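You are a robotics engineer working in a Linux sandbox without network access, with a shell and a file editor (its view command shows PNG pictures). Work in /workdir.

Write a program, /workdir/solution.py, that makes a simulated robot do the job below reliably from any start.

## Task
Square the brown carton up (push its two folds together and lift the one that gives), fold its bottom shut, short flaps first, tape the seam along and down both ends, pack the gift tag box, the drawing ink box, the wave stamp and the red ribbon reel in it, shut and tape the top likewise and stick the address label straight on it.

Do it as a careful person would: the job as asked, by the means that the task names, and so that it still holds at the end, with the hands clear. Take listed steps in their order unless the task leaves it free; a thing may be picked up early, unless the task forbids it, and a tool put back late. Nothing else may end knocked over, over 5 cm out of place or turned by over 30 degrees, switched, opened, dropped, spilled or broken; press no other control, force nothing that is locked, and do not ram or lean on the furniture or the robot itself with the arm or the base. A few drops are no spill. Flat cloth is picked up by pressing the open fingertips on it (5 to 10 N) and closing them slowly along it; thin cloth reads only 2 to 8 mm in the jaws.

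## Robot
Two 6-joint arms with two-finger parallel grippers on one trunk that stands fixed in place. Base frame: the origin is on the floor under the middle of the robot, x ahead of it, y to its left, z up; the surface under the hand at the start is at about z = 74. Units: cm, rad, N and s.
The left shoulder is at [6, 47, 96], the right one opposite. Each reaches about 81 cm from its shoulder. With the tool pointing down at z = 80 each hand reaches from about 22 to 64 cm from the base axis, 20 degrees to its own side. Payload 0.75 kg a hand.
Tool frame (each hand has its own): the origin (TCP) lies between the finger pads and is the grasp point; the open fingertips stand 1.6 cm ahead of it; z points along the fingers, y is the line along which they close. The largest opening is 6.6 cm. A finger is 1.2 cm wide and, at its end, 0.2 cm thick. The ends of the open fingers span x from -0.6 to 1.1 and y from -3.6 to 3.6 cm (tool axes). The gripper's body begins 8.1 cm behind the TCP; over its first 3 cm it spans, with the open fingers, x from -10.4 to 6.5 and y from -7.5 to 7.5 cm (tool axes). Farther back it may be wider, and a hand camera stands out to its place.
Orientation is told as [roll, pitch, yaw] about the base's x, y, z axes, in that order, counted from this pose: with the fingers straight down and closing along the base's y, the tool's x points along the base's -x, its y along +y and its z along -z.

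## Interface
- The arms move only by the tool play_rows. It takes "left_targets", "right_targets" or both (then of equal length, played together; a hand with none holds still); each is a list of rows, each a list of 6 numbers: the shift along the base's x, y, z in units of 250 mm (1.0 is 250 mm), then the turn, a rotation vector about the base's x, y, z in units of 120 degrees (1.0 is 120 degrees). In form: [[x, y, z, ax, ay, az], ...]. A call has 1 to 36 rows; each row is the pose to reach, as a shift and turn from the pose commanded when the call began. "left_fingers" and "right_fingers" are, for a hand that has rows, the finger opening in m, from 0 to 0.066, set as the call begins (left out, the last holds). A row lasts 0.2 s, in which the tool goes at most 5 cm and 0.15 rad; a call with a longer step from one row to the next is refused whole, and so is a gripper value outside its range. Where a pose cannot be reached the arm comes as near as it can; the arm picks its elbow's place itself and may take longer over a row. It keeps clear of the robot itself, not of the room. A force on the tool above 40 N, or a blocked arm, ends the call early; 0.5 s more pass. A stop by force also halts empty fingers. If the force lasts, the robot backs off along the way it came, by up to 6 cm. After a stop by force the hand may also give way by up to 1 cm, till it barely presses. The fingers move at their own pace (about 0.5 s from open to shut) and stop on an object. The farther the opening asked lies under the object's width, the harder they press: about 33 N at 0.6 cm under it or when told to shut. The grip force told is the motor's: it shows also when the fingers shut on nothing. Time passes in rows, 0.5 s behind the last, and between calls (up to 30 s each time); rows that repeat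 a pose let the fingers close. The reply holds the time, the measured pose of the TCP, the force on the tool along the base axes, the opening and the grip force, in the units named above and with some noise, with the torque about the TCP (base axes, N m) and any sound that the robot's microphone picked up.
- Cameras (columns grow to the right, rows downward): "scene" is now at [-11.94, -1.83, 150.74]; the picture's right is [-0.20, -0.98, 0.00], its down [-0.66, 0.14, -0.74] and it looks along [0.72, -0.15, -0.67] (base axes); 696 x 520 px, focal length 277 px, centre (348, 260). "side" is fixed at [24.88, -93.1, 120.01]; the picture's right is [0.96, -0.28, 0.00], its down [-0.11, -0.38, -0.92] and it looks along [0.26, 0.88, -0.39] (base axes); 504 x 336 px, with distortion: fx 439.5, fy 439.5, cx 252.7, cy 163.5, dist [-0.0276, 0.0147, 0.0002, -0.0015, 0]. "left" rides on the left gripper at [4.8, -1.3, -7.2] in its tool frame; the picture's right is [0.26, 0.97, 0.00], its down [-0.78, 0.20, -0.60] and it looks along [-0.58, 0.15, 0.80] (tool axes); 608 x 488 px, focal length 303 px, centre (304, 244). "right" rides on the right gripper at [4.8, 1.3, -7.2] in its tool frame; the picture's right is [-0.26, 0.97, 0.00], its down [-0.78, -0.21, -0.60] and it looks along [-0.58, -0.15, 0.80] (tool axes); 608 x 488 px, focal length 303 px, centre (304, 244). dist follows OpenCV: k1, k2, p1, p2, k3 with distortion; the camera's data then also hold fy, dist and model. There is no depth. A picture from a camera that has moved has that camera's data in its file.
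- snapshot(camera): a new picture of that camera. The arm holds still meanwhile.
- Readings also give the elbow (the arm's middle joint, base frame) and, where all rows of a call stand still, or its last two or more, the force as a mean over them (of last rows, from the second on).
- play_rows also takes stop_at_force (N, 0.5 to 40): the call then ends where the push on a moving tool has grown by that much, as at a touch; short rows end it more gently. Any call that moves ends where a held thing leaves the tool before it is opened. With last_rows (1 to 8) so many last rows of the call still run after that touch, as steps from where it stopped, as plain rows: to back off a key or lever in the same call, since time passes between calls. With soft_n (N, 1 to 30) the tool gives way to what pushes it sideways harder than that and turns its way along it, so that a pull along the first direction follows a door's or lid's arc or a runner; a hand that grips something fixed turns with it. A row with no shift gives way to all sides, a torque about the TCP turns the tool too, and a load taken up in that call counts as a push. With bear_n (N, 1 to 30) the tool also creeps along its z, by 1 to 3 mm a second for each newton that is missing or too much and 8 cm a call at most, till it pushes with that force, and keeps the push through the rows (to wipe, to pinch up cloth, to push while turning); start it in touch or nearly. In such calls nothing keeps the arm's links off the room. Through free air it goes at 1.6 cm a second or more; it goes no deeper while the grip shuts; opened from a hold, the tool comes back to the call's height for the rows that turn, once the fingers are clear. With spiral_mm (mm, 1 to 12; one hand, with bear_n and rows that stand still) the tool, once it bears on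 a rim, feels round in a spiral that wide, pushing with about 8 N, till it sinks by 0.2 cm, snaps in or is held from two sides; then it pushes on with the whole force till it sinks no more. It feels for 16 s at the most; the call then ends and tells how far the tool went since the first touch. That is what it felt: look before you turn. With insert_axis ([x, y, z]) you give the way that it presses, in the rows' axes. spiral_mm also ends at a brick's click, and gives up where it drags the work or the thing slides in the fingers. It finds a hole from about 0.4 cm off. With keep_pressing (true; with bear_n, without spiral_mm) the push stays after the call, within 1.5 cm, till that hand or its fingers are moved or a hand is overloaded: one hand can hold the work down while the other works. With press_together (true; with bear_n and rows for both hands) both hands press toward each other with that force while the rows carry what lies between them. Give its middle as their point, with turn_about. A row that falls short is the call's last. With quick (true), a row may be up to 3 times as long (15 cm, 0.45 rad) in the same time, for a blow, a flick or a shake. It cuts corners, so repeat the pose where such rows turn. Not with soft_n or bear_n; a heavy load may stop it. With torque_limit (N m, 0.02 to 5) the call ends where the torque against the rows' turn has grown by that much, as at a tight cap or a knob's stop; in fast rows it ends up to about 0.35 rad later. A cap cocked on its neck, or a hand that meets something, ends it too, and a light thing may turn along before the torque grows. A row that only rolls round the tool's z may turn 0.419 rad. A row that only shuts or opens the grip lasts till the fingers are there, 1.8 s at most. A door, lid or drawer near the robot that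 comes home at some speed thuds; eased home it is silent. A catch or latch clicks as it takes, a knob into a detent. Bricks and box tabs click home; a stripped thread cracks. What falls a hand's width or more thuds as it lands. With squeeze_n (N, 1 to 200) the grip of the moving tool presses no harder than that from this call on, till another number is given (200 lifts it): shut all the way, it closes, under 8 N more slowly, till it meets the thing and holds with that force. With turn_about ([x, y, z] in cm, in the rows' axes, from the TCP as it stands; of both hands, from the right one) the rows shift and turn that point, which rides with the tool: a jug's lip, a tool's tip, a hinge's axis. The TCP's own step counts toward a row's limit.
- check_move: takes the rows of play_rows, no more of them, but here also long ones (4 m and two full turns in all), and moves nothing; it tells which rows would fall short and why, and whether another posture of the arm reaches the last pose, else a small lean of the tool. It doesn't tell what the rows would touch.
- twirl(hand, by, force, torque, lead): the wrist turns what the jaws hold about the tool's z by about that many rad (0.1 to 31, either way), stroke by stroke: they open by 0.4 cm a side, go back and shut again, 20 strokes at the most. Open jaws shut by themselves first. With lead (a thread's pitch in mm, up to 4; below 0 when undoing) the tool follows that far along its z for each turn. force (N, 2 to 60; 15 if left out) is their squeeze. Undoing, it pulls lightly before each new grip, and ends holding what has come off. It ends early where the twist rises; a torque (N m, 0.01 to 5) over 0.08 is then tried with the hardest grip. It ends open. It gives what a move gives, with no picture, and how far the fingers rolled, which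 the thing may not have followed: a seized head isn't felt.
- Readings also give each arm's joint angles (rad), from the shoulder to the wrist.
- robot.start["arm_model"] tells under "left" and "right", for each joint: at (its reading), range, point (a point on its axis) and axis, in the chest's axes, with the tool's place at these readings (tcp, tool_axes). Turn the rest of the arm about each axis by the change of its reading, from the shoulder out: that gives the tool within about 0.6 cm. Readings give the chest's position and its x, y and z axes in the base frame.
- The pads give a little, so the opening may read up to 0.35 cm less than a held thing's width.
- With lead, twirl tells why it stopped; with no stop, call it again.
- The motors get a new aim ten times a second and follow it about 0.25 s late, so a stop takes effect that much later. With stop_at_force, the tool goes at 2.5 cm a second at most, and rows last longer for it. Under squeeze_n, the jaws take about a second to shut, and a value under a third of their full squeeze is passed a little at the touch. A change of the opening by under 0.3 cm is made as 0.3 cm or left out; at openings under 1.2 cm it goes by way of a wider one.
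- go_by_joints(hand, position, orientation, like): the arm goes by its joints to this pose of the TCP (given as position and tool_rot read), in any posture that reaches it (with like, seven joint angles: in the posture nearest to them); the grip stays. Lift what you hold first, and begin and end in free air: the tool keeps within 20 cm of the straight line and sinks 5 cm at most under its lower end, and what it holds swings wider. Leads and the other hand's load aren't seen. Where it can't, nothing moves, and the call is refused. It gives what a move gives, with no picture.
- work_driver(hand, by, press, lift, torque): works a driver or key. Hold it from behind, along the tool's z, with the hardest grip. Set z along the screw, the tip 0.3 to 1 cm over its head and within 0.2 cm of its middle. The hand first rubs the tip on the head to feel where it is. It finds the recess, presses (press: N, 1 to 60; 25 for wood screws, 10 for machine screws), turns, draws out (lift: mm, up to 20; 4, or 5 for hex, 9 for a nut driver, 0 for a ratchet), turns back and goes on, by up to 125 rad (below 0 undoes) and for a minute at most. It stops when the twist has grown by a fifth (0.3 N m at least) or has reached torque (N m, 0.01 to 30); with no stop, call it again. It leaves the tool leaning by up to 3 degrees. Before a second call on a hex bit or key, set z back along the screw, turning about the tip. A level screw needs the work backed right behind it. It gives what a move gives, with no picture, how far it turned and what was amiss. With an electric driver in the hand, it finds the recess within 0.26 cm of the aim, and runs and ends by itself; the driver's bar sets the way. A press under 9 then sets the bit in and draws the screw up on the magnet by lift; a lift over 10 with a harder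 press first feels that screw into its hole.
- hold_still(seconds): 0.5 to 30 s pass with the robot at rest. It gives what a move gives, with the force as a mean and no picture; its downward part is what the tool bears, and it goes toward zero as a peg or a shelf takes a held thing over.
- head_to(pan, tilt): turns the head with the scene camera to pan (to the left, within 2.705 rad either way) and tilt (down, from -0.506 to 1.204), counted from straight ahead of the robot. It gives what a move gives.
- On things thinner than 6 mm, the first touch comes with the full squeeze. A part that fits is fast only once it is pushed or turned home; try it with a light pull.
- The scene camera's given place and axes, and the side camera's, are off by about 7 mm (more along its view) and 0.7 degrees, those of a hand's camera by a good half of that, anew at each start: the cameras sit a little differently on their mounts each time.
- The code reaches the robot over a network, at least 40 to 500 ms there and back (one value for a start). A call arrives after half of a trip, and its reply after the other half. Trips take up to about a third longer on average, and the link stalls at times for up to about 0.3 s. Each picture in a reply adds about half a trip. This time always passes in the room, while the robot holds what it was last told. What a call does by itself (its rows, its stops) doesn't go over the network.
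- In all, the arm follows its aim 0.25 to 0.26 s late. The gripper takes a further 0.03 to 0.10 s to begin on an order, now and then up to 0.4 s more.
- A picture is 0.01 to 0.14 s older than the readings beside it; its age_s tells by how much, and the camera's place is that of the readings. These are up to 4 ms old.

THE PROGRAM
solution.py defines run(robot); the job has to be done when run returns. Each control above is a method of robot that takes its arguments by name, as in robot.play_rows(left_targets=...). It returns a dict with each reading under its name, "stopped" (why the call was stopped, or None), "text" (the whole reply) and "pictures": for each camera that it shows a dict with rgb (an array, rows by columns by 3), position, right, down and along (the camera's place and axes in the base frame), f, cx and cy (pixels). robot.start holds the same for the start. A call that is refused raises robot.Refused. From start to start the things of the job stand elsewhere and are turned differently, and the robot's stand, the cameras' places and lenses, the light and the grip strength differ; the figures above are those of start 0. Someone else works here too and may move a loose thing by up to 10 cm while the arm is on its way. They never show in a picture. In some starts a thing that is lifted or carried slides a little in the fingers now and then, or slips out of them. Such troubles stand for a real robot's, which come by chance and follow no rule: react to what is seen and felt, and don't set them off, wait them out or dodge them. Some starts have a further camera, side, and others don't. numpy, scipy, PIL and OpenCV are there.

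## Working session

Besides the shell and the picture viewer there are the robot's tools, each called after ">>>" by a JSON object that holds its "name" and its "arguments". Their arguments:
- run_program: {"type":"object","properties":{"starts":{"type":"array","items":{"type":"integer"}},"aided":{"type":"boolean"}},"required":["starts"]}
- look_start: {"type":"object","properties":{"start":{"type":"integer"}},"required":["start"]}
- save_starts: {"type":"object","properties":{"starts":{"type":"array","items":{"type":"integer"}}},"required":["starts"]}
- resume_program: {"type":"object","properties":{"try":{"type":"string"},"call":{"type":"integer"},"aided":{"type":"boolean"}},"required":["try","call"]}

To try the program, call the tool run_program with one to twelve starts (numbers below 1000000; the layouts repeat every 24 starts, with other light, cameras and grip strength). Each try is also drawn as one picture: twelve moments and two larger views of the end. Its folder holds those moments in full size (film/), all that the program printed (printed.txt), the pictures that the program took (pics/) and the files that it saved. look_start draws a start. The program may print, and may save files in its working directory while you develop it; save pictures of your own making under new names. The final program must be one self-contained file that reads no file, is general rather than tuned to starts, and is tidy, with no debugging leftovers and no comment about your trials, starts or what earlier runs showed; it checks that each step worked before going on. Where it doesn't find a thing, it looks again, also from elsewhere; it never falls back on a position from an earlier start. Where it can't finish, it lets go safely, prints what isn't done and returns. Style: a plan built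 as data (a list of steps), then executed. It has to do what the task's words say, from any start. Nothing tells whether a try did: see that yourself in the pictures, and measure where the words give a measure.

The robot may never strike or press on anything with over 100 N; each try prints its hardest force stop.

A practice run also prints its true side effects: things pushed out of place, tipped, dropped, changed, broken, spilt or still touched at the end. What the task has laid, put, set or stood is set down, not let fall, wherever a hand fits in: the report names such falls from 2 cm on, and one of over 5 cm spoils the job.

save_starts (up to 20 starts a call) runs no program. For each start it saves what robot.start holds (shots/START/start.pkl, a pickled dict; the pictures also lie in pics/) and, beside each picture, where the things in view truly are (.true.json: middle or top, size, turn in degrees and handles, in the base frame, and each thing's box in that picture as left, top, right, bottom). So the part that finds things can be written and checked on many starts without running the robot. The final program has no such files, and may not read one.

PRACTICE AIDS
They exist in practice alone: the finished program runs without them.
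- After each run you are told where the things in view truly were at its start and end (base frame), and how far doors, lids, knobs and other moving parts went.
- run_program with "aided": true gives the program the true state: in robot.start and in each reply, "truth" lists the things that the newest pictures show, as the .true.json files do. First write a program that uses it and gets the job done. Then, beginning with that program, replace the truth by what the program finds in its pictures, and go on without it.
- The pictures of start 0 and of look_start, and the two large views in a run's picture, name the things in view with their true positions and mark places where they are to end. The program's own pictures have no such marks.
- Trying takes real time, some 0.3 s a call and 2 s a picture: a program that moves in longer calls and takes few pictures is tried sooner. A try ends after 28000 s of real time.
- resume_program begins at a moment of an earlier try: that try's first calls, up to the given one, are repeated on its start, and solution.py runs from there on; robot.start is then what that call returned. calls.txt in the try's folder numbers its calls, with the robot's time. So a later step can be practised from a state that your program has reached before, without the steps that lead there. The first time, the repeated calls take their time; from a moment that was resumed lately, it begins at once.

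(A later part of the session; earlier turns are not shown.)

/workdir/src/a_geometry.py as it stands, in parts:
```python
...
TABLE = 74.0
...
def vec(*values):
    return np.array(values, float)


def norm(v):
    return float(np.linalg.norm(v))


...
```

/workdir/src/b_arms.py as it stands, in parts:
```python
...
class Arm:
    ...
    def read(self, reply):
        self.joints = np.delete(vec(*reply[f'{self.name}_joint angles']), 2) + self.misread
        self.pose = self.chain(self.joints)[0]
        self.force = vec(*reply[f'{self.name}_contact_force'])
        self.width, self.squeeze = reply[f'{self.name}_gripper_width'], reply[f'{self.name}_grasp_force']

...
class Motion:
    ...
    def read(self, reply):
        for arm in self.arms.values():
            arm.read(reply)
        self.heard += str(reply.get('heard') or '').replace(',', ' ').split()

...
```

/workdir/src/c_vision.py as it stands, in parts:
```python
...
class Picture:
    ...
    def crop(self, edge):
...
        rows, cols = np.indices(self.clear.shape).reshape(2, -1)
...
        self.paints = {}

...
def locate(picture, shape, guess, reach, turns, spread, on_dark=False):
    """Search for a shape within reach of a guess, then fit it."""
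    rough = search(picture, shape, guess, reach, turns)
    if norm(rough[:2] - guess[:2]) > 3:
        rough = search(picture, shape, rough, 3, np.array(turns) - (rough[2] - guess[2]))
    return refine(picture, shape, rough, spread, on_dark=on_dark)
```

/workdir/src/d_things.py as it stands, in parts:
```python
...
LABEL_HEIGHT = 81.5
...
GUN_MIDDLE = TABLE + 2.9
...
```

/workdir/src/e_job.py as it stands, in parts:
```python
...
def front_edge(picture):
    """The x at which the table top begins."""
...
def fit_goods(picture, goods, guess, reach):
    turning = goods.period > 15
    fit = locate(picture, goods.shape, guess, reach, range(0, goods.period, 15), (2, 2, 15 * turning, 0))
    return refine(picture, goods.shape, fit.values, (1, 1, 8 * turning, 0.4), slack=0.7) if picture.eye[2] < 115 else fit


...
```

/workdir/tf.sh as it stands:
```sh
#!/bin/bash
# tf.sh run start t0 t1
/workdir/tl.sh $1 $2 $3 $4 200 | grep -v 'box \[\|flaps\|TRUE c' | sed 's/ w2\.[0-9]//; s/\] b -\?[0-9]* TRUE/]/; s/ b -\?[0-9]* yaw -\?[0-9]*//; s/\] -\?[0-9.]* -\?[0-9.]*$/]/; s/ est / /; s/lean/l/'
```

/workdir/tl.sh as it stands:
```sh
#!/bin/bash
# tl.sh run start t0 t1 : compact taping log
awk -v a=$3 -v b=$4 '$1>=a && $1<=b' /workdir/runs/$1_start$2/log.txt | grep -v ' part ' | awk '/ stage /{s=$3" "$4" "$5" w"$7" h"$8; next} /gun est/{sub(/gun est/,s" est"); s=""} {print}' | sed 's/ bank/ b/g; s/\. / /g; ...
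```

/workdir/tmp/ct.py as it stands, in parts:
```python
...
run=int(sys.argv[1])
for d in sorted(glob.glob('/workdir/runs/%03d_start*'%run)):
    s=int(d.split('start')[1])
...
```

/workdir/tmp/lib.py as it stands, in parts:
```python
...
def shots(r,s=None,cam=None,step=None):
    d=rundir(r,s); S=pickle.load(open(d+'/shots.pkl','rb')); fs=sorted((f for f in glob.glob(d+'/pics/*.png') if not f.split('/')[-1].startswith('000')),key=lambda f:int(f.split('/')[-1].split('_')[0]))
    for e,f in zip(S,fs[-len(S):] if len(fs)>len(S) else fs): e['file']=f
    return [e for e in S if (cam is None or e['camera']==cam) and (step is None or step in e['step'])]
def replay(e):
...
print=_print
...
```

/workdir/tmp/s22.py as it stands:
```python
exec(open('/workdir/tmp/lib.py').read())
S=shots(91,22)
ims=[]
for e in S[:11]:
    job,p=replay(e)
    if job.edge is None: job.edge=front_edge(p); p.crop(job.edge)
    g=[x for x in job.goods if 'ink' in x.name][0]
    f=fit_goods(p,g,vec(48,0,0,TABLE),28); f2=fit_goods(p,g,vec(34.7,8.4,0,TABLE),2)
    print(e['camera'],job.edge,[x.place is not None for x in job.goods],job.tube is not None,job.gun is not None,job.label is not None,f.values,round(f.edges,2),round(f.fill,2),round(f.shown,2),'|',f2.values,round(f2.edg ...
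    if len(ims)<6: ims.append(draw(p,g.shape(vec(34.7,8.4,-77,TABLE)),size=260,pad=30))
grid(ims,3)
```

```bash
cd /workdir; sed -i "s/'stamp' in x.name/'ink' in x.name/; s/vec(65,-12,0,TABLE)/vec(34.7,8.4,0,TABLE)/; s/vec(65.3,-12,44,TABLE)/vec(34.7,8.4,-77,TABLE)/; s/print(e\['camera'\],/print(e['camera'],job.edge,/" tmp/s22.py; python3 tmp/s22.py; sed -n 18,147p src/c_vision.py; sed -n 222,290p src/c_vision.py
```

```text
scene 28.25 [False, False, False, False] False False False [33.03  8.44 12.3  74.  ] 0.82 0.39 0.92 | [33.02  8.44 12.35 74.  ] 0.82 0.39 0.92
left 28.25 [True, False, True, True] True True True [35.62  9.39 13.33 74.  ] 0.94 0.54 0.06 | [35.89  9.77  2.79 74.  ] 1.0 0.53 0.06
scene 28.25 [True, False, True, True] True True True [33.03  8.44 12.14 74.  ] 0.82 0.4 0.92 | [33.02  8.44 12.28 74.  ] 0.82 0.4 0.92
right 28.25 [True, False, True, True] True True True [55.43 11.02  0.   74.  ] 0.0 0.0 0.0 | [32.81  6.51  0.   74.  ] 0.0 0.0 0.0
scene 28.25 [True, False, True, True] True True True [33.01  8.45 12.26 74.  ] 0.82 0.39 0.92 | [33.02  8.45 12.19 74.  ] 0.81 0.39 0.9
right 28.25 [True, False, True, True] True True True [61.25 13.25  0.   74.  ] 0.0 0.0 0.0 | [29.56  3.26  0.   74.  ] 0.0 0.0 0.0
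scene 28.25 [True, False, True, True] True True True [33.02  8.44 12.15 74.  ] 0.83 0.39 0.9 | [33.03  8.44 12.12 74.  ] 0.81 0.4 0.9
left 28.25 [True, False, True, True] True True True [ 71.36 -29.52   0.    74.  ] 0.0 0.0 0.0 | [32.69  6.39  0.   74.  ] 0.0 0.0 0.0
scene 28.25 [True, False, True, True] True True True [33.02  8.44 12.32 74.  ] 0.82 0.39 0.92 | [33.02  8.44 12.4  74.  ] 0.82 0.39 0.92
right 28.25 [True, False, True, True] True True True [ 16.8 -31.2   0.   74. ] 0.0 0.0 0.0 | [32.9  6.6  0.  74. ] 0.0 0.0 0.0
scene 28.25 [True, False, True, True] True True True [33.01  8.44 12.32 74.  ] 0.83 0.39 0.9 | [33.02  8.44 12.33 74.  ] 0.83 0.39 0.9
class Picture:
    """One picture, its camera's place, and how much each pixel looks like each paint."""

    def __init__(self, raw, known_table=None):
        self.eye = vec(*raw['position'])
        self.axes = Rotation.from_matrix(np.column_stack([raw['right'], raw['down'], raw['along']])).as_matrix()
        self.focal, self.centre = raw['f'], vec(raw['cx'], raw['cy'])
        self.rgb = cv2.GaussianBlur(np.asarray(raw['rgb'], np.float32), (0, 0), 0.6)
        logs = np.log(self.rgb + 8)
        hue = np.dstack([logs[..., 0] - logs[..., 1], logs[..., 2] - logs[..., 1]])
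        self.table = self._table_colour(hue) or known_table or (-0.055, -0.04, 160.0)
        self.hue = hue - np.float32(self.table[:2])
        self.light = self.rgb.max(2) / self.table[2]
        pale = np.linalg.norm(self.hue - np.float32([0.05, 0]), axis=2) < 0.17
        self.clear = 1 - ((self.light < 0.5) & pale | (self.light < 0.14)).astype(np.float32)
        self.paints = {}

    def _table_colour(self, hue):
        rows, cols = np.mgrid[0:hue.shape[0]:3, 0:hue.shape[1]:3].reshape(2, -1)
        x, y, _ = self.onto(np.column_stack([cols, rows]), TABLE).T
        hues, green = hue[rows, cols], self.rgb[rows, cols, 1]
        keep = (abs(x - 51) < 17) & (abs(y + 40) < 56) & (green > 70) & (abs(hues - [-0.06, -0.045]).max(1) < 0.11)
        if keep.sum() < 300:
            return None
        hues, green = hues[keep], green[keep]
        middle = np.median(hues, 0)
        for radius in (0.05, 0.035, 0.03):
            near = np.linalg.norm(hues - middle, axis=1) < max(radius, np.linalg.norm(hues - middle, axis=1).min() + 0.01)
            middle = np.median(hues[near], 0)
        return float(middle[0]), float(middle[1]), float(np.percentile(green[near], 80))

    def hidden_only_by(self, parts):
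        """Take dark places outside these convex parts for shadows, not for the robot."""
        self.clear = np.maximum(self.clear, 1 - stencil([self.project(part) for part in parts], self.clear.shape))

    def hide(self, parts):
        """Leave out where these parts of a shape are seen; those behind the camera are passed over."""
        outlines = [self.project(part) for _, part in parts if ((part - self.eye) @ self.axes[:, 2]).max() > 2]
        self.clear *= 1 - stencil(outlines, self.clear.shape)
        self.paints = {}

    def crop(self, edge):
        """Leave out the table's edge and all that is seen in front of it."""
        rows, cols = np.indices(self.clear.shape).reshape(2, -1)
        self.clear *= (self.onto(np.column_stack([cols, rows]), TABLE)[:, 0] > edge + 1).reshape(self.clear.shape)
        self.paints = {}

    def project(self, points):
        local = (points - self.eye) @ self.axes
        return local[..., :2] / np.maximum(local[..., 2:], 0.5) * self.focal + self.centre

    def onto(self, pixels, z):
        """Where the rays through these pixels meet a level plane."""
        rays = np.column_stack([(pixels - self.centre) / self.focal, np.ones(len(pixels))]) @ self.axes.T
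        return self.eye + rays * ((z - self.eye[2]) / np.minimum(rays[:, 2:], -1e-3))

    def paint(self, names):
        """From 0 to 1 for each pixel: does it bear one of these paints?"""
        if names == 'robot':
            return ramp(self.light, 0.5, 0.27)
        if names not in self.paints:
            self.paints[names] = (np.max([self._likeness(name) for name in names.split()], 0) * self.clear).astype(np.float32)
        return self.paints[names]

    def _likeness(self, name):
        red, blue = self.hue[..., 0], self.hue[..., 1]
        if name == 'white':
            bright = np.maximum(ramp(self.light, 1.12, 1.3), ramp(red, 0.025, 0.06) * ramp(self.light, 0.55, 0.75))
            return bright * (abs(red - 0.06) < 0.16) * (abs(blue - 0.02) < 0.1)
        if name == 'table':
            return ramp(np.hypot(red, blue), 0.07, 0.035) * (self.light < 1.25)
        size = math.hypot(*HUES[name])
        a, b = vec(*HUES[name]) / size
        along, across = (red * a + blue * b) / size, abs(red * b - blue * a)
        likeness = ramp(along, 0.15, 0.85) * ramp(across - 0.22 * along * size, 0.09, 0.04)
        if name == 'tape':
            likeness *= ramp(along, 0.55, 0.7)
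        if name == 'cream':
            likeness *= ramp(self.light, 0.95, 1.15) * ramp(along, 1.9, 1.5)
        return likeness

    def top_view(self, image, middle, reach, z, cell):
        """A square of a level plane as seen from above; rows run along x and columns along y."""
        steps = np.arange(-round(reach / cell), round(reach / cell) + 1) * cell
        x, y = np.meshgrid(middle[0] + steps, middle[1] + steps, indexing='ij')
        return sample(image, self.project(np.dstack([x, y, np.full_like(x, z)])))


# A shape is a function from a vector of parameters to a list of (paints, corners of a convex part).
# The first of a part's paints is the one that tells it from other things.  A part without paints only hides others.

def stencil(outlines, size):
    mask = np.zeros(size, np.uint8)
    for outline in outlines:
        hull = cv2.convexHull(np.clip(outline * 16, -1e6, 1e6).astype(np.int32))
        cv2.fillConvexPoly(mask, hull, 1, shift=4)
    return mask


def search(picture, shape, guess, reach, turns):
    """Slide a shape's outline over the table for each turn; its parameters begin with x, y and yaw."""
    guess = np.array(guess, float)
    corners = np.vstack([part for _, part in shape(guess)])
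    z = corners[:, 2].mean()
    radius = np.linalg.norm(picture.onto(picture.project(corners), z)[:, :2] - guess[:2], axis=1).max() * 1.15 + 2
    cell = float(np.clip(radius / 30, 0.25, 0.6))
    half = round(min(radius, 45) / cell)
    views = {}
    best = (-9.0, guess)
    for turn in turns:
        trial = guess + np.eye(len(guess))[2] * turn
        parts, score, area = shape(trial), 0, 0
        for names in {names for names, _ in parts}:
            if names not in views:
                views[names] = [picture.top_view(image, guess, half * cell + reach, z, cell)
                                for image in (picture.paint(names), picture.paint(names.split()[0]), picture.clear)]
            like, key, clear = views[names]
            flat = [(picture.onto(picture.project(p), z)[:, :2] - guess[:2])[:, ::-1] / cell + half for n, p in parts if n == names]
            inside = stencil(flat, (2 * half + 1,) * 2).astype(np.float32)
            around = cv2.dilate(inside, np.ones((9, 9))) - inside
            score = score + cv2.matchTemplate(0.6 * like + 1.4 * key - 0.5 * clear - 0.2, inside, cv2.TM_CCORR)
            score = score - 0.6 * cv2.matchTemplate(like, around, cv2.TM_CCORR)
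            area += inside.sum()
        row, col = np.unravel_index(score.argmax(), score.shape)
        if score[row, col] / max(area, 1) > best[0]:
            trial[:2] += (vec(row, col) - (score.shape[0] - 1) / 2) * cell
            best = (score[row, col] / max(area, 1), trial)
    return best[1]


def adjust(sights, guess, spread, slacks, on_dark=False):
    """Move outlines onto the edges in pictures.  sights: (picture, shape) pairs with common parameters.

    spread: how far each parameter may be from the guess; slacks: how far off the edges are looked for, round by round.
    Returns the parameters and, for each sight, the shares of its outline that lie on edges and in plain view.
    """
    guess, spread = np.array(guess, float), np.array(spread, float)
    units = np.diag(spread)[spread > 0]
    step = np.zeros(len(units))
    for slack in slacks:
        values, tables, shown = guess + step @ units, [], []
        for picture, shape in sights:
            table, plain = edge_table(picture, shape, values, units, slack, on_dark)
            tables.append(table)
            shown.append(plain)
        table = np.vstack(tables)
        if len(table) < 8:
            return values, [(0.0, 0.0)] * len(sights)
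        (offsets, fine, width), slopes = table[:, :3].T, table[:, 3:]
        change = np.zeros_like(step)
        for _ in range(6):
            weight = 1 / (1 + ((offsets - slopes @ change) / np.maximum(0.6 * fine, width * 0.35)) ** 2) ** 2 / (2 * fine) ** 2
            change = np.linalg.solve(slopes.T * weight @ slopes + np.eye(len(step)), slopes.T * weight @ offsets - step)
        step = step + change
    hits = [(abs(table[:, 0] - table[:, 3:] @ change) < 1.2 * table[:, 1]).sum() for table in tables]
    return guess + step @ units, [(min(1.0, count / max(sum(plain), 8)), float(np.mean(plain))) for count, plain in zip(hits, shown)]


def edge_table(picture, shape, values, units, slack, on_dark):
    """For each point of an outline with an edge near it: the edge's offset, its sharpness and the width searched, in pixels,
    then how the point moves with each parameter.  Also, for all points, whether they are in plain view."""
    parts = shape(values)
    if not parts:
        return np.zeros((0, 3 + len(units))), [False]
    scale = picture.focal / norm(parts[0][1].mean(0) - picture.eye)
    fine = max(1.0, 0.12 * scale)
    width = round(max(2 * fine, slack * scale))
    pixels, *nudged = (picture.project(np.vstack([part for _, part in shape(values + 1e-3 * unit)])) for unit in [0, *units])
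    found, shown = [np.zeros((0, 6))], [False]
    for names, rows in outline_samples(picture, parts).items():
        if len(rows):
            offset, plain = edge_offsets(picture, names, on_outline(pixels, rows), rows[:, 3:], width, on_dark)
            found.append(np.column_stack([rows, offset])[np.isfinite(offset)])
            shown += list(plain)
    rows = np.vstack(found)
    slopes = [(on_outline(moved - pixels, rows) * rows[:, 3:5]).sum(1) * 1e3 for moved in nudged]
    return np.column_stack([rows[:, 5], np.full((len(rows), 2), (fine, width)), *slopes]), shown


def refine(picture, shape, guess, spread, slack=1.5, on_dark=False):
    """Fit one shape to one picture."""
    values, [(edges, shown)] = adjust([(picture, shape)], guess, spread, slack * vec(1, 1, 0.6, 0.4, 0.25, 0.15), on_dark)
    parts, like, area = shape(values), 0.0, 1e-6
    for names in {names for names, _ in parts if names}:
        inside = stencil([picture.project(p) for n, p in parts if n == names], picture.clear.shape)
        like += (picture.paint(names) * inside).sum()
        area += (np.maximum(picture.clear, names == 'robot') * inside).sum()
    return Fit(values, edges, float(like / area), shown)


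def locate(picture, shape, guess, reach, turns, spread, on_dark=False):
    """Search for a shape within reach of a guess, then fit it."""
    rough = search(picture, shape, guess, reach, turns)
    if norm(rough[:2] - guess[:2]) > 3:
        rough = search(picture, shape, rough, 3, np.array(turns) - (rough[2] - guess[2]))
    return refine(picture, shape, rough, spread, on_dark=on_dark)
```

View /workdir/tmp/m.png

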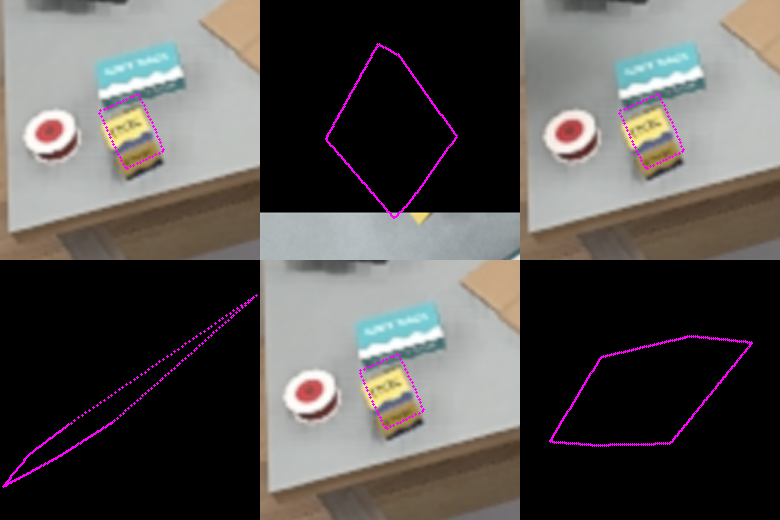

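```bash
cd /workdir; sed -n 1,17p src/c_vision.py; sed -n 198,222p src/c_vision.py; cat > tmp/fills.py <<'EOF'
exec(open('/workdir/tmp/lib.py').read())
from multiprocessing import Pool
def one(a):
    run,s=a
    e=shots(run,s)[0]; job,p=replay(e); job.edge=front_edge(p); p.crop(job.edge)
    o=f'{run} {s:2d} light {p.table[2]:.0f} '
    for g in job.goods:
        f=fit_goods(p,g,vec(48,0,0,TABLE),28); t=e['truth'].get(g.name)
        o+=f' | {f.edges:.2f} {f.fill:.2f} {f.shown:.2f} {norm(f.values[:2]-t["centre"][:2]) if t else -1:.1f}'
    f=locate(p, tube_shape, vec(48, -14, 0, 2, TABLE), 18, range(-50, 51, 5), (2, 2, 6, 0, 0)); o+=f' || {f.edges:.2f} {f.fill:.2f}'
    f=locate(p, gun_shape, vec(44,-52,5, GUN_MIDDLE), 16, range(-45, 46, 5), (2, 2, 6, 0)); o+=f' | {f.edges:.2f} {f.fill:.2f}'
    f=locate(p, label_shape, vec(61, 9, 0, LABEL_HEIGHT), 12, range(-45, 46, 5), (2, 2, 8, 0), on_dark=True); o+=f' | {f.edges:.2f} {f.fill:.2f}'
    return o
A=[(r,int(d.split('start')[1])) for r in (88,91) for d in glob.glob('/workdir/runs/%03d_start*'%r)]
with Pool(4) as P: print('\n'.join(P.map(one,A)))
EOF
nproc; python3 tmp/fills.py; ls shots | tr '\n' ' '
```

```text
# ---------------------------------------------------------------- pictures

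# Hues as (log red/green, log blue/green), counted from the hue of the table top.
HUES = {'card': (0.26, -0.30), 'cream': (0.12, -0.17), 'tape': (0.48, -0.85), 'yellow': (0.24, -1.15),
        'teal': (-0.70, 0.06), 'blue': (-0.48, 0.46), 'navy': (-0.20, 0.52), 'red': (1.10, 0.05), 'rubber': (0.73, -0.35)}


def ramp(values, low, high):
    return np.clip((values - low) / (high - low), 0, 1)


def sample(image, pixels):
    pixels = pixels.astype(np.float32)
    return cv2.remap(image, pixels[..., 0], pixels[..., 1], cv2.INTER_LINEAR, borderMode=cv2.BORDER_CONSTANT)




def band_offset(picture, paint, point, across, width):
    """How far across from a point the middle of a painted band lies; None unless it is seen in its full width."""
    steps = np.arange(-width / 2 - 4, width / 2 + 4, 0.1)
    like = sample(picture.paint(paint), picture.project(point + steps[:, None] * across)[None])[0]
    for first, last in steps[np.flatnonzero(np.diff(np.r_[0, like[1:-1] > 0.5, 0]))].reshape(-1, 2):
        if abs(last - first - width) < 0.8:
            return (first + last) / 2 + 0.05
    return None


@dataclass
class Fit:
    values: np.ndarray
    edges: float
    fill: float
    shown: float

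    @property
    def good(self):
        return self.edges > 0.5 and self.fill > 0.4 and self.shown > 0.3


def adjust(sights, guess, spread, slacks, on_dark=False):
2
88  8 light 152  | 0.76 0.69 0.99 0.6 | 0.92 0.73 0.99 0.5 | 0.95 0.75 0.99 0.6 | 0.96 0.80 0.98 0.5 || 0.85 0.97 | 0.91 0.71 | 1.00 0.98
88 12 light 150  | 0.92 0.68 0.68 0.2 | 0.86 0.56 0.98 0.1 | 0.98 0.81 0.98 0.2 | 0.96 0.77 0.98 0.0 || 0.90 0.92 | 0.87 0.56 | 1.00 0.96
88  0 light 151  | 0.85 0.60 0.99 0.4 | 0.81 0.49 0.94 0.5 | 1.00 0.78 0.98 0.3 | 0.98 0.80 0.98 0.5 || 0.93 0.93 | 0.92 0.61 | 1.00 0.96
88  5 light 149  | 0.98 0.75 0.78 0.9 | 0.86 0.64 0.99 0.7 | 0.93 0.79 0.98 0.8 | 1.00 0.78 0.98 0.8 || 0.86 0.92 | 0.81 0.57 | 1.00 0.99
88  3 light 163  | 0.65 0.58 0.98 1.9 | 0.91 0.66 0.99 2.0 | 0.90 0.84 0.98 2.1 | 0.98 0.80 0.98 2.2 || 0.98 0.96 | 0.87 0.65 | 1.00 0.94
88  4 light 147  | 0.99 0.71 0.99 0.8 | 0.88 0.61 0.98 0.7 | 0.98 0.82 0.98 1.1 | 0.98 0.80 0.98 0.9 || 0.90 0.96 | 0.89 0.62 | 0.99 1.00
88 16 light 174  | 0.97 0.68 0.90 2.4 | 0.57 0.54 0.95 1.3 | 0.94 0.70 0.94 2.6 | 0.98 0.79 0.98 2.5 || 0.99 0.95 | 0.87 0.58 | 1.00 0.99
88  1 light 148  | 0.82 0.65 0.99 0.4 | 0.97 0.65 0.97 0.5 | 0.83 0.79 0.98 0.7 | 0.98 0.78 0.96 0.6 || 0.96 0.95 | 0.90 0.66 | 1.00 0.98
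88  2 light 167  | 1.00 0.72 0.99 0.9 | 0.86 0.57 0.99 0.8 | 0.84 0.71 0.98 1.1 | 1.00 0.79 0.98 1.0 || 0.97 0.96 | 0.94 0.67 | 1.00 0.98
88  7 light 133  | 0.57 0.57 0.99 1.2 | 0.63 0.63 0.99 0.9 | 0.95 0.85 0.98 1.2 | 0.93 0.81 0.98 0.9 || 0.62 0.91 | 0.76 0.59 | 1.00 0.99
88 10 light 154  | 0.92 0.75 0.89 1.2 | 0.83 0.63 0.95 1.3 | 0.88 0.78 0.99 1.6 | 1.00 0.83 0.98 1.6 || 0.82 0.97 | 0.95 0.69 | 1.00 1.00
88  6 light 153  | 0.89 0.64 0.99 1.3 | 0.76 0.49 0.95 1.5 | 0.96 0.71 0.98 1.4 | 0.85 0.73 0.98 1.4 || 0.99 0.95 | 0.94 0.62 | 1.00 0.95
91 11 light 145  | 0.87 0.63 0.99 1.0 | 0.94 0.65 0.98 1.0 | 1.00 0.84 0.98 1.0 | 0.96 0.77 0.98 0.9 || 0.91 0.96 | 0.89 0.63 | 1.00 0.99
91  9 light 159  | 0.84 0.63 0.99 2.1 | 0.78 0.57 0.97 2.3 | 1.00 0.80 0.98 2.1 | 0.98 0.80 0.98 2.2 || 0.96 0.95 | 0.89 0.64 | 1.00 0.98
91 15 light 169  | 0.66 0.63 0.97 0.7 | 0.89 0.64 0.99 0.8 | 0.82 0.65 0.99 0.8 | 0.98 0.81 0.98 0.9 || 0.89 0.93 | 0.88 0.67 | 1.00 0.96
91 13 light 156  | 0.77 0.60 0.99 0.4 | 0.89 0.58 0.99 0.3 | 1.00 0.87 0.98 0.7 | 0.95 0.80 0.88 0.7 || 0.84 0.97 | 0.90 0.65 | 0.90 0.99
91 14 light 139  | 0.80 0.76 0.98 0.8 | 0.72 0.48 0.90 0.7 | 0.97 0.78 0.98 0.7 | 0.90 0.77 0.84 0.9 || 0.93 0.94 | 0.92 0.65 | 1.00 0.97
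91 20 light 144  | 0.83 0.75 0.99 0.6 | 0.89 0.70 0.99 0.5 | 0.79 0.80 0.99 0.8 | 0.98 0.83 0.98 0.8 || 0.91 0.96 | 0.92 0.71 | 1.00 0.98
91 19 light 146  | 0.70 0.61 0.89 1.4 | 0.93 0.66 0.99 1.5 | 0.93 0.81 0.98 1.6 | 1.00 0.81 0.98 1.6 || 0.91 0.94 | 0.87 0.61 | 1.00 0.99
91 22 light 169  | 0.75 0.57 0.99 1.9 | 0.82 0.39 0.92 1.7 | 0.98 0.66 0.98 2.1 | 0.92 0.77 0.98 1.6 || 0.94 0.91 | 0.91 0.58 | 0.97 0.85
91 17 light 184  | 0.97 0.75 0.79 0.5 | 0.86 0.56 0.95 0.6 | 0.94 0.60 0.98 0.6 | 0.95 0.80 0.98 0.9 || 0.90 0.94 | 0.90 0.66 | 1.00 0.87
91 23 light 150  | 0.92 0.71 0.99 1.2 | 0.93 0.64 0.96 1.1 | 1.00 0.75 0.98 1.3 | 0.98 0.79 0.98 1.0 || 0.93 0.92 | 0.92 0.61 | 1.00 0.96
91 21 light 174  | 0.79 0.63 0.99 0.8 | 0.86 0.61 0.88 0.8 | 1.00 0.76 0.98 0.8 | 0.98 0.77 0.98 1.0 || 0.94 0.96 | 0.93 0.67 | 1.00 0.97
91 18 light 142  | 0.81 0.71 0.99 0.5 | 0.82 0.64 0.86 0.5 | 0.94 0.83 0.99 0.6 | 0.95 0.81 0.98 0.5 || 0.92 0.94 | 0.89 0.68 | 0.98 0.99
0 1 10 11 12 13 14 15 16 17 18 19 2 20 21 22 23 3 4 5 6 7 8 9 
```

```bash
cd /workdir; ./tf.sh 091 18 1040 1140 | cut -c1-130; ./tl.sh 091 18 1040 1140 | grep 'box \[\|TRUE c'; awk '$2>=1125 && $2<=1138' runs/091_start18/trace.txt | cut -c1-170
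```

```text
1042 blues -57 -57 -59 -62 -60 -61 -62 -61 -64 -62
1042 blues -2 0 -1
1051 gun (42, 180) [42 -63 0] [41.8 -62.9 -0.1] ([[41.1, -62.9, 76.9]], -1.0)
1074 felt left 0.0 0.65
1080  [14.8 0.4 2.1] [15.3 0.1 1.8] l 12 F [-4 -4 -6]
1081  [15 0.4 2] [15.3 -0.2 1.8] l 11 F [-3 -7 -7]
1084 15 -3 4 h1 [15.1 0.4 -2.7] [15.4 -0.3 -3] l 3 F [0 0 -2]
1086 14.5 -6 0 h1 [14.4 0.2 -6] [14.8 -0.3 -6.2] l -1 F [1 2 -2]
1088 11.6 -6 0 h0 [9.9 0.1 -6.6] [11.4 -0 -7.1] l 0 F [10 8 -2]
1090 11.6 -4 3 h0 [9.9 -0.1 -4.7] [11.5 0.1 -5.1] l 4 F [6 3 -6]
1092 11.6 -2 6 h0 [9.9 0.6 -2.1] [11.4 0.6 -2.6] l 6 F [5 1 -7]
1094 15 -3 4 h0 [15 0 -2.3] [14.1 -0.9 -2.7] l 3 F [-5 -7 -7]
1096 14.5 -6 0 h0 [14.4 -0.3 -5.5] [13.6 -1 -5.8] l 0 F [2 1 -2]
1098 11.6 -6 0 h0 [10.4 -0.4 -6.6] [11.3 -0.6 -7.3] l 3 F [10 7 -3]
1100 11.6 -4 3 h0 [10.2 1 -4.3] [11.5 -0 -5.1] l 7 F [8 5 -5]
1102 11.6 -2 6 h1 [10.2 0.1 -2.2] [11.3 -1.5 -2.8] l 10 F [6 2 -6]
1104 11.6 0 9 h1 [10.2 -0.5 -0.1] [11.4 -1.9 -0.6] l 13 F [5 2 -7]
1106 11.7 2 12 h1 [11.8 -1.6 1.9] [11 -2.4 1.4] l 11 F [2 2 -6]
1109 8.8 2 17 h1 [9.1 -0.1 2.3] [8.4 -0.3 1.6] l 17 F [4 8 -1]
1110 heard snap, rip
1110 8.4 1.3 18 h3 [8.8 -0.2 1.9] [8.3 -0.4 1.2] l 19 F [2 4 2]
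1112 7 1.3 21 h4 [7.4 -0.3 1.4] [6.8 -0.5 1.1] l 22 F [2 6 6]
1114 5.3 1.3 24 h5 [5.4 -0.1 1.4] [4.7 -0.3 1.2] l 25 F [2 4 4]
1122 felt left 0.5 0.21
1126 2 1.3 30 h7 [1.3 -0.3 1.3] [0.9 -0.2 1.1] l 30 F [0 -0 1]
1128 -1.5 1.3 36 h8 [-0.9 -0.3 0.9] [-0.5 0.2 1.2] l 40 F [2 -5 2]
1131 -5 1.3 42 h9 [-5.2 0.1 1] [-4.8 0.9 1] l 45 F [3 -5 1]
1133 -7.5 1.3 45 h10 [-7.5 0.1 1.1] [-6.9 1 1.1] l 49 F [3 -4 1]
1137 TROUBLE in check the bottom tape : the left arm cannot follow its path at [47 -10 95] ['check_tape:2114', 'tape_seam:2089', '
1042 box [44.6 -10.2 -32 1.5 86 87.4 87.4 90] 0.8 0.9 1.0
1042 TRUE c [44.4 -10.6 86.1] ex -31.7  th 88 bb90 fb90 lb90 rb90
1042 box [44.6 -10.2 -32 1.6 83.7 87.5 87.4 90] 0.8 0.9 1.0
1042 TRUE c [44.4 -10.6 86.1] ex -31.7  th 88 bb90 fb90 lb90 rb90
1075 box [45.1 -10 -35.4 4.8 93.6 88.7 90.7 90] 0.6 0.9 0.7
1075 TRUE c [44.4 -10.5 86.1] ex -31.8  th 88 bb90 fb90 lb90 rb90
1075 box [45.1 -10.1 -35.5 4.9 90.3 89.1 93.5 90] 0.7 0.9 0.7
1075 TRUE c [44.4 -10.5 86.1] ex -31.8  th 88 bb90 fb90 lb90 rb90
824 1126 tape_seam>roll_tape>move R [41.4 -7.4 110.5] d[-0.4 0.2 0.1] F[0 -0 1] w2.2
826 1128 tape_seam>roll_tape>move R [37 -4.3 109.7] d[0.4 0 -0.5] F[-1 -5 2] w2.22
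828 1131 tape_seam>roll_tape>move R [32.7 -1.2 108.8] d[0 0.6 -0.4] F[-0 -6 1] w2.24
830 1133 tape_seam>roll_tape>move R [30 0.7 108.2] d[0.1 0.5 -0.4] F[0 -5 1] w2.24
832 1135 hold_at>shift>move L [48.4 -4.5 94.8] d[0.1 0 -1.2] F[0 -1 -2] w0.0
833 1136 tape_seam>hold_at>move L [47.3 -9.5 94.8] d[-1.8 1.1 -0.7] F[-9 7 0] w0.0
834 1137 hold_at>settle>stay L [47.3 -9.5 94.8] d[-1.6 1.5 -2.3] F[0 1 1] w0.0
835 1138 attempt>recover>stay L [47.3 -9.5 94.8] d[-1.4 1.3 -1.5] F[1 -2 -3] w0.0 R [30 0.7 108.4] d[-0.2 0.1 -0.4] F[1 7 0] w2.24
```

```bash
cd /workdir; for a in "13 1118 1160" "19 640 690" "21 1722 1770"; do set -- $a; echo == $1; ./tl.sh 091 $1 $2 $3 | grep -v ' est ' | cut -c1-130; done; awk '$2>=1730 && $2<=1745' runs/091_start21/trace.txt | cut -c1-170;  awk '$2>=1128 && $2<=1138' runs/091_start13/trace.txt | cut -c1-170; awk '$2>=650 && $2<=660' runs/091_start19/trace.txt | cut -c1-170
```

```text
== 13
1136 felt left -0.5 1.89
1137 TROUBLE in tape the top : the flaps do not lie flat ['tape_seam:2083', 'hold_flaps:2010']
1147 box [42.5 -9.7 -29 -1 51.6 51.7 77.4 83.4] 1.0 0.9 0.9
1147 TRUE c [42.3 -9.8 79.2] ex -29.1  th 89 bt50 ft51 lb90 lt88
== 19
658 felt left -0.5 2.07
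659 TROUBLE in tape the bottom : the flaps do not lie flat ['tape_seam:2083', 'hold_flaps:2010']
669 box [43.9 -9.4 -27.3 2.3 50.8 50.7 85.7 88] 1.0 0.9 0.9
669 TRUE c [43.7 -9.3 86.1] ex -27.0  th 89 bb50 fb50 lb88 rb88
683 felt left 1.8 0.77
685 box [43.6 -9.2 -27 2.6 90.7 86 88.5 90] 0.9 1.0 0.5
685 TRUE c [43.8 -9.1 86.2] ex -27.3  th 88 bb90 fb90 lb90 rb90
== 21
1744 TROUBLE in tape the top : nothing is felt under the fingers ['tape_seam:2083', 'hold_flaps:2009', 'press:425']
1754 box [44 -10.1 -30.5 -1 53.2 54.6 78.1 83.9] 1.0 0.9 0.9
1754 TRUE c [44.3 -10.4 79.2] ex -30.7  th 88 bt52 ft52 lt88
1277 1731 tape_seam>hold_flaps>travel L [40 -7.2 92.6] d[-0.2 -0.4 -0.1] F[-3 6 0] w6.54
1278 1732 hold_flaps>settle>stay L [40 -7.2 92.6] d[0.1 -0.3 -0.1] F[1 -4 -1] w6.54
1279 1733 hold_flaps>settle>stay L [40 -7.2 92.6] d[-0.1 0.1 -0.9] F[4 -8 -2] w6.54
1280 1734 hold_flaps>settle>stay L [40 -7.2 92.6] d[-0 0.3 -0.4] F[-0 1 -3] w6.54
1281 1736 tape_seam>hold_flaps>move L [40 -7.2 87.1] d[0.2 -0.2 1.6] F[0 -2 6] w6.58
1282 1736 press>feel>move L [40 -7.2 86.5] d[0.2 -0.3 1.7] F[0 -2 7] w6.58
1283 1737 press>feel>move L [40 -7.2 86.1] d[0.1 -0.4 1.8] F[0 -2 7] w6.58
1284 1738 press>feel>move L [40 -7.2 85.6] d[0 -0.5 1.9] F[1 -2 7] w6.58
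1285 1739 press>feel>move L [40 -7.2 85.2] d[-0.1 -0.6 2 ] F[-0 -2 9] w6.54
1286 1740 press>feel>move L [40 -7.2 84.7] d[-0.1 -0.7 2.1] F[-1 -1 8] w6.54
1287 1741 press>feel>move L [40 -7.2 84.3] d[-0.1 -0.7 2.3] F[-2 -0 10] w6.54
1288 1742 press>feel>move L [40 -7.2 83.8] d[0.4 -0.5 2.4] F[0 -0 11] w6.58
1289 1743 press>feel>move L [40 -7.2 83.4] d[0.5 -0.6 2.7] F[-0 0 11] w6.54
1290 1744 press>feel>move L [40 -7.2 82.9] d[0.5 -0.7 3.1] F[0 0 13] w6.54
834 1128 attempt>tape_seam>travel R [47.9 -31 103.8] d[0.2 0.1 0.1] F[2 0 -8] w2.18
835 1129 tape_seam>travel>move R [47.9 -31 103.6] d[0.2 0.1 0.3] F[6 1 -4] w2.18
836 1131 tape_seam>hold_flaps>travel L [38.4 -6.9 92.6] d[-0.3 0.1 -0.2] F[-2 4 -1] w6.59
837 1132 hold_flaps>settle>stay L [38.4 -6.9 92.6] d[0.1 -0.2 0.1] F[-3 6 -0] w6.59
838 1134 tape_seam>hold_flaps>move L [38.4 -6.9 87.1] d[0.1 -0.6 1 ] F[0 0 7] w6.59
839 1135 press>feel>move L [38.4 -6.9 86.5] d[0 -0.8 1.1] F[-1 0 7] w6.59
840 1136 press>feel>move L [38.4 -6.9 84.2] d[0.1 -0.8 1.4] F[0 -0 8] w6.59
841 1137 hold_flaps>press>move L [38.4 -6.9 85.6] d[-0.3 -0.1 -0.5] F[3 -5 7] w6.59
477 652 attempt>tape_seam>travel R [50.5 -31 110.4] d[0.2 0.3 -0.1] F[2 1 -7] w2.18
478 654 tape_seam>hold_flaps>travel L [39.8 -7.4 99.5] d[-0.2 0 -0 ] F[-3 5 -0] w6.6
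479 656 tape_seam>hold_flaps>move L [39.8 -7.4 94 ] d[-0.2 -0.5 1.2] F[-0 -1 7] w6.6
480 657 press>feel>move L [39.8 -7.4 93.4] d[-0.3 -0.6 1.3] F[0 -0 8] w6.6
481 658 press>feel>move L [39.8 -7.4 90.9] d[-0.3 -0.6 1.6] F[0 -2 8] w6.6
482 659 hold_flaps>press>move L [39.8 -7.4 92.5] d[-0.3 -0.1 -0.3] F[1 -1 6] w6.6
483 660 attempt>recover>stay L [39.8 -7.4 92.5] d[-0.1 -0.2 0.3] F[1 -1 2] w6.6 R [50.5 -31 110.4] d[0.1 0.2 0.1] F[4 2 -3] w2.18
```

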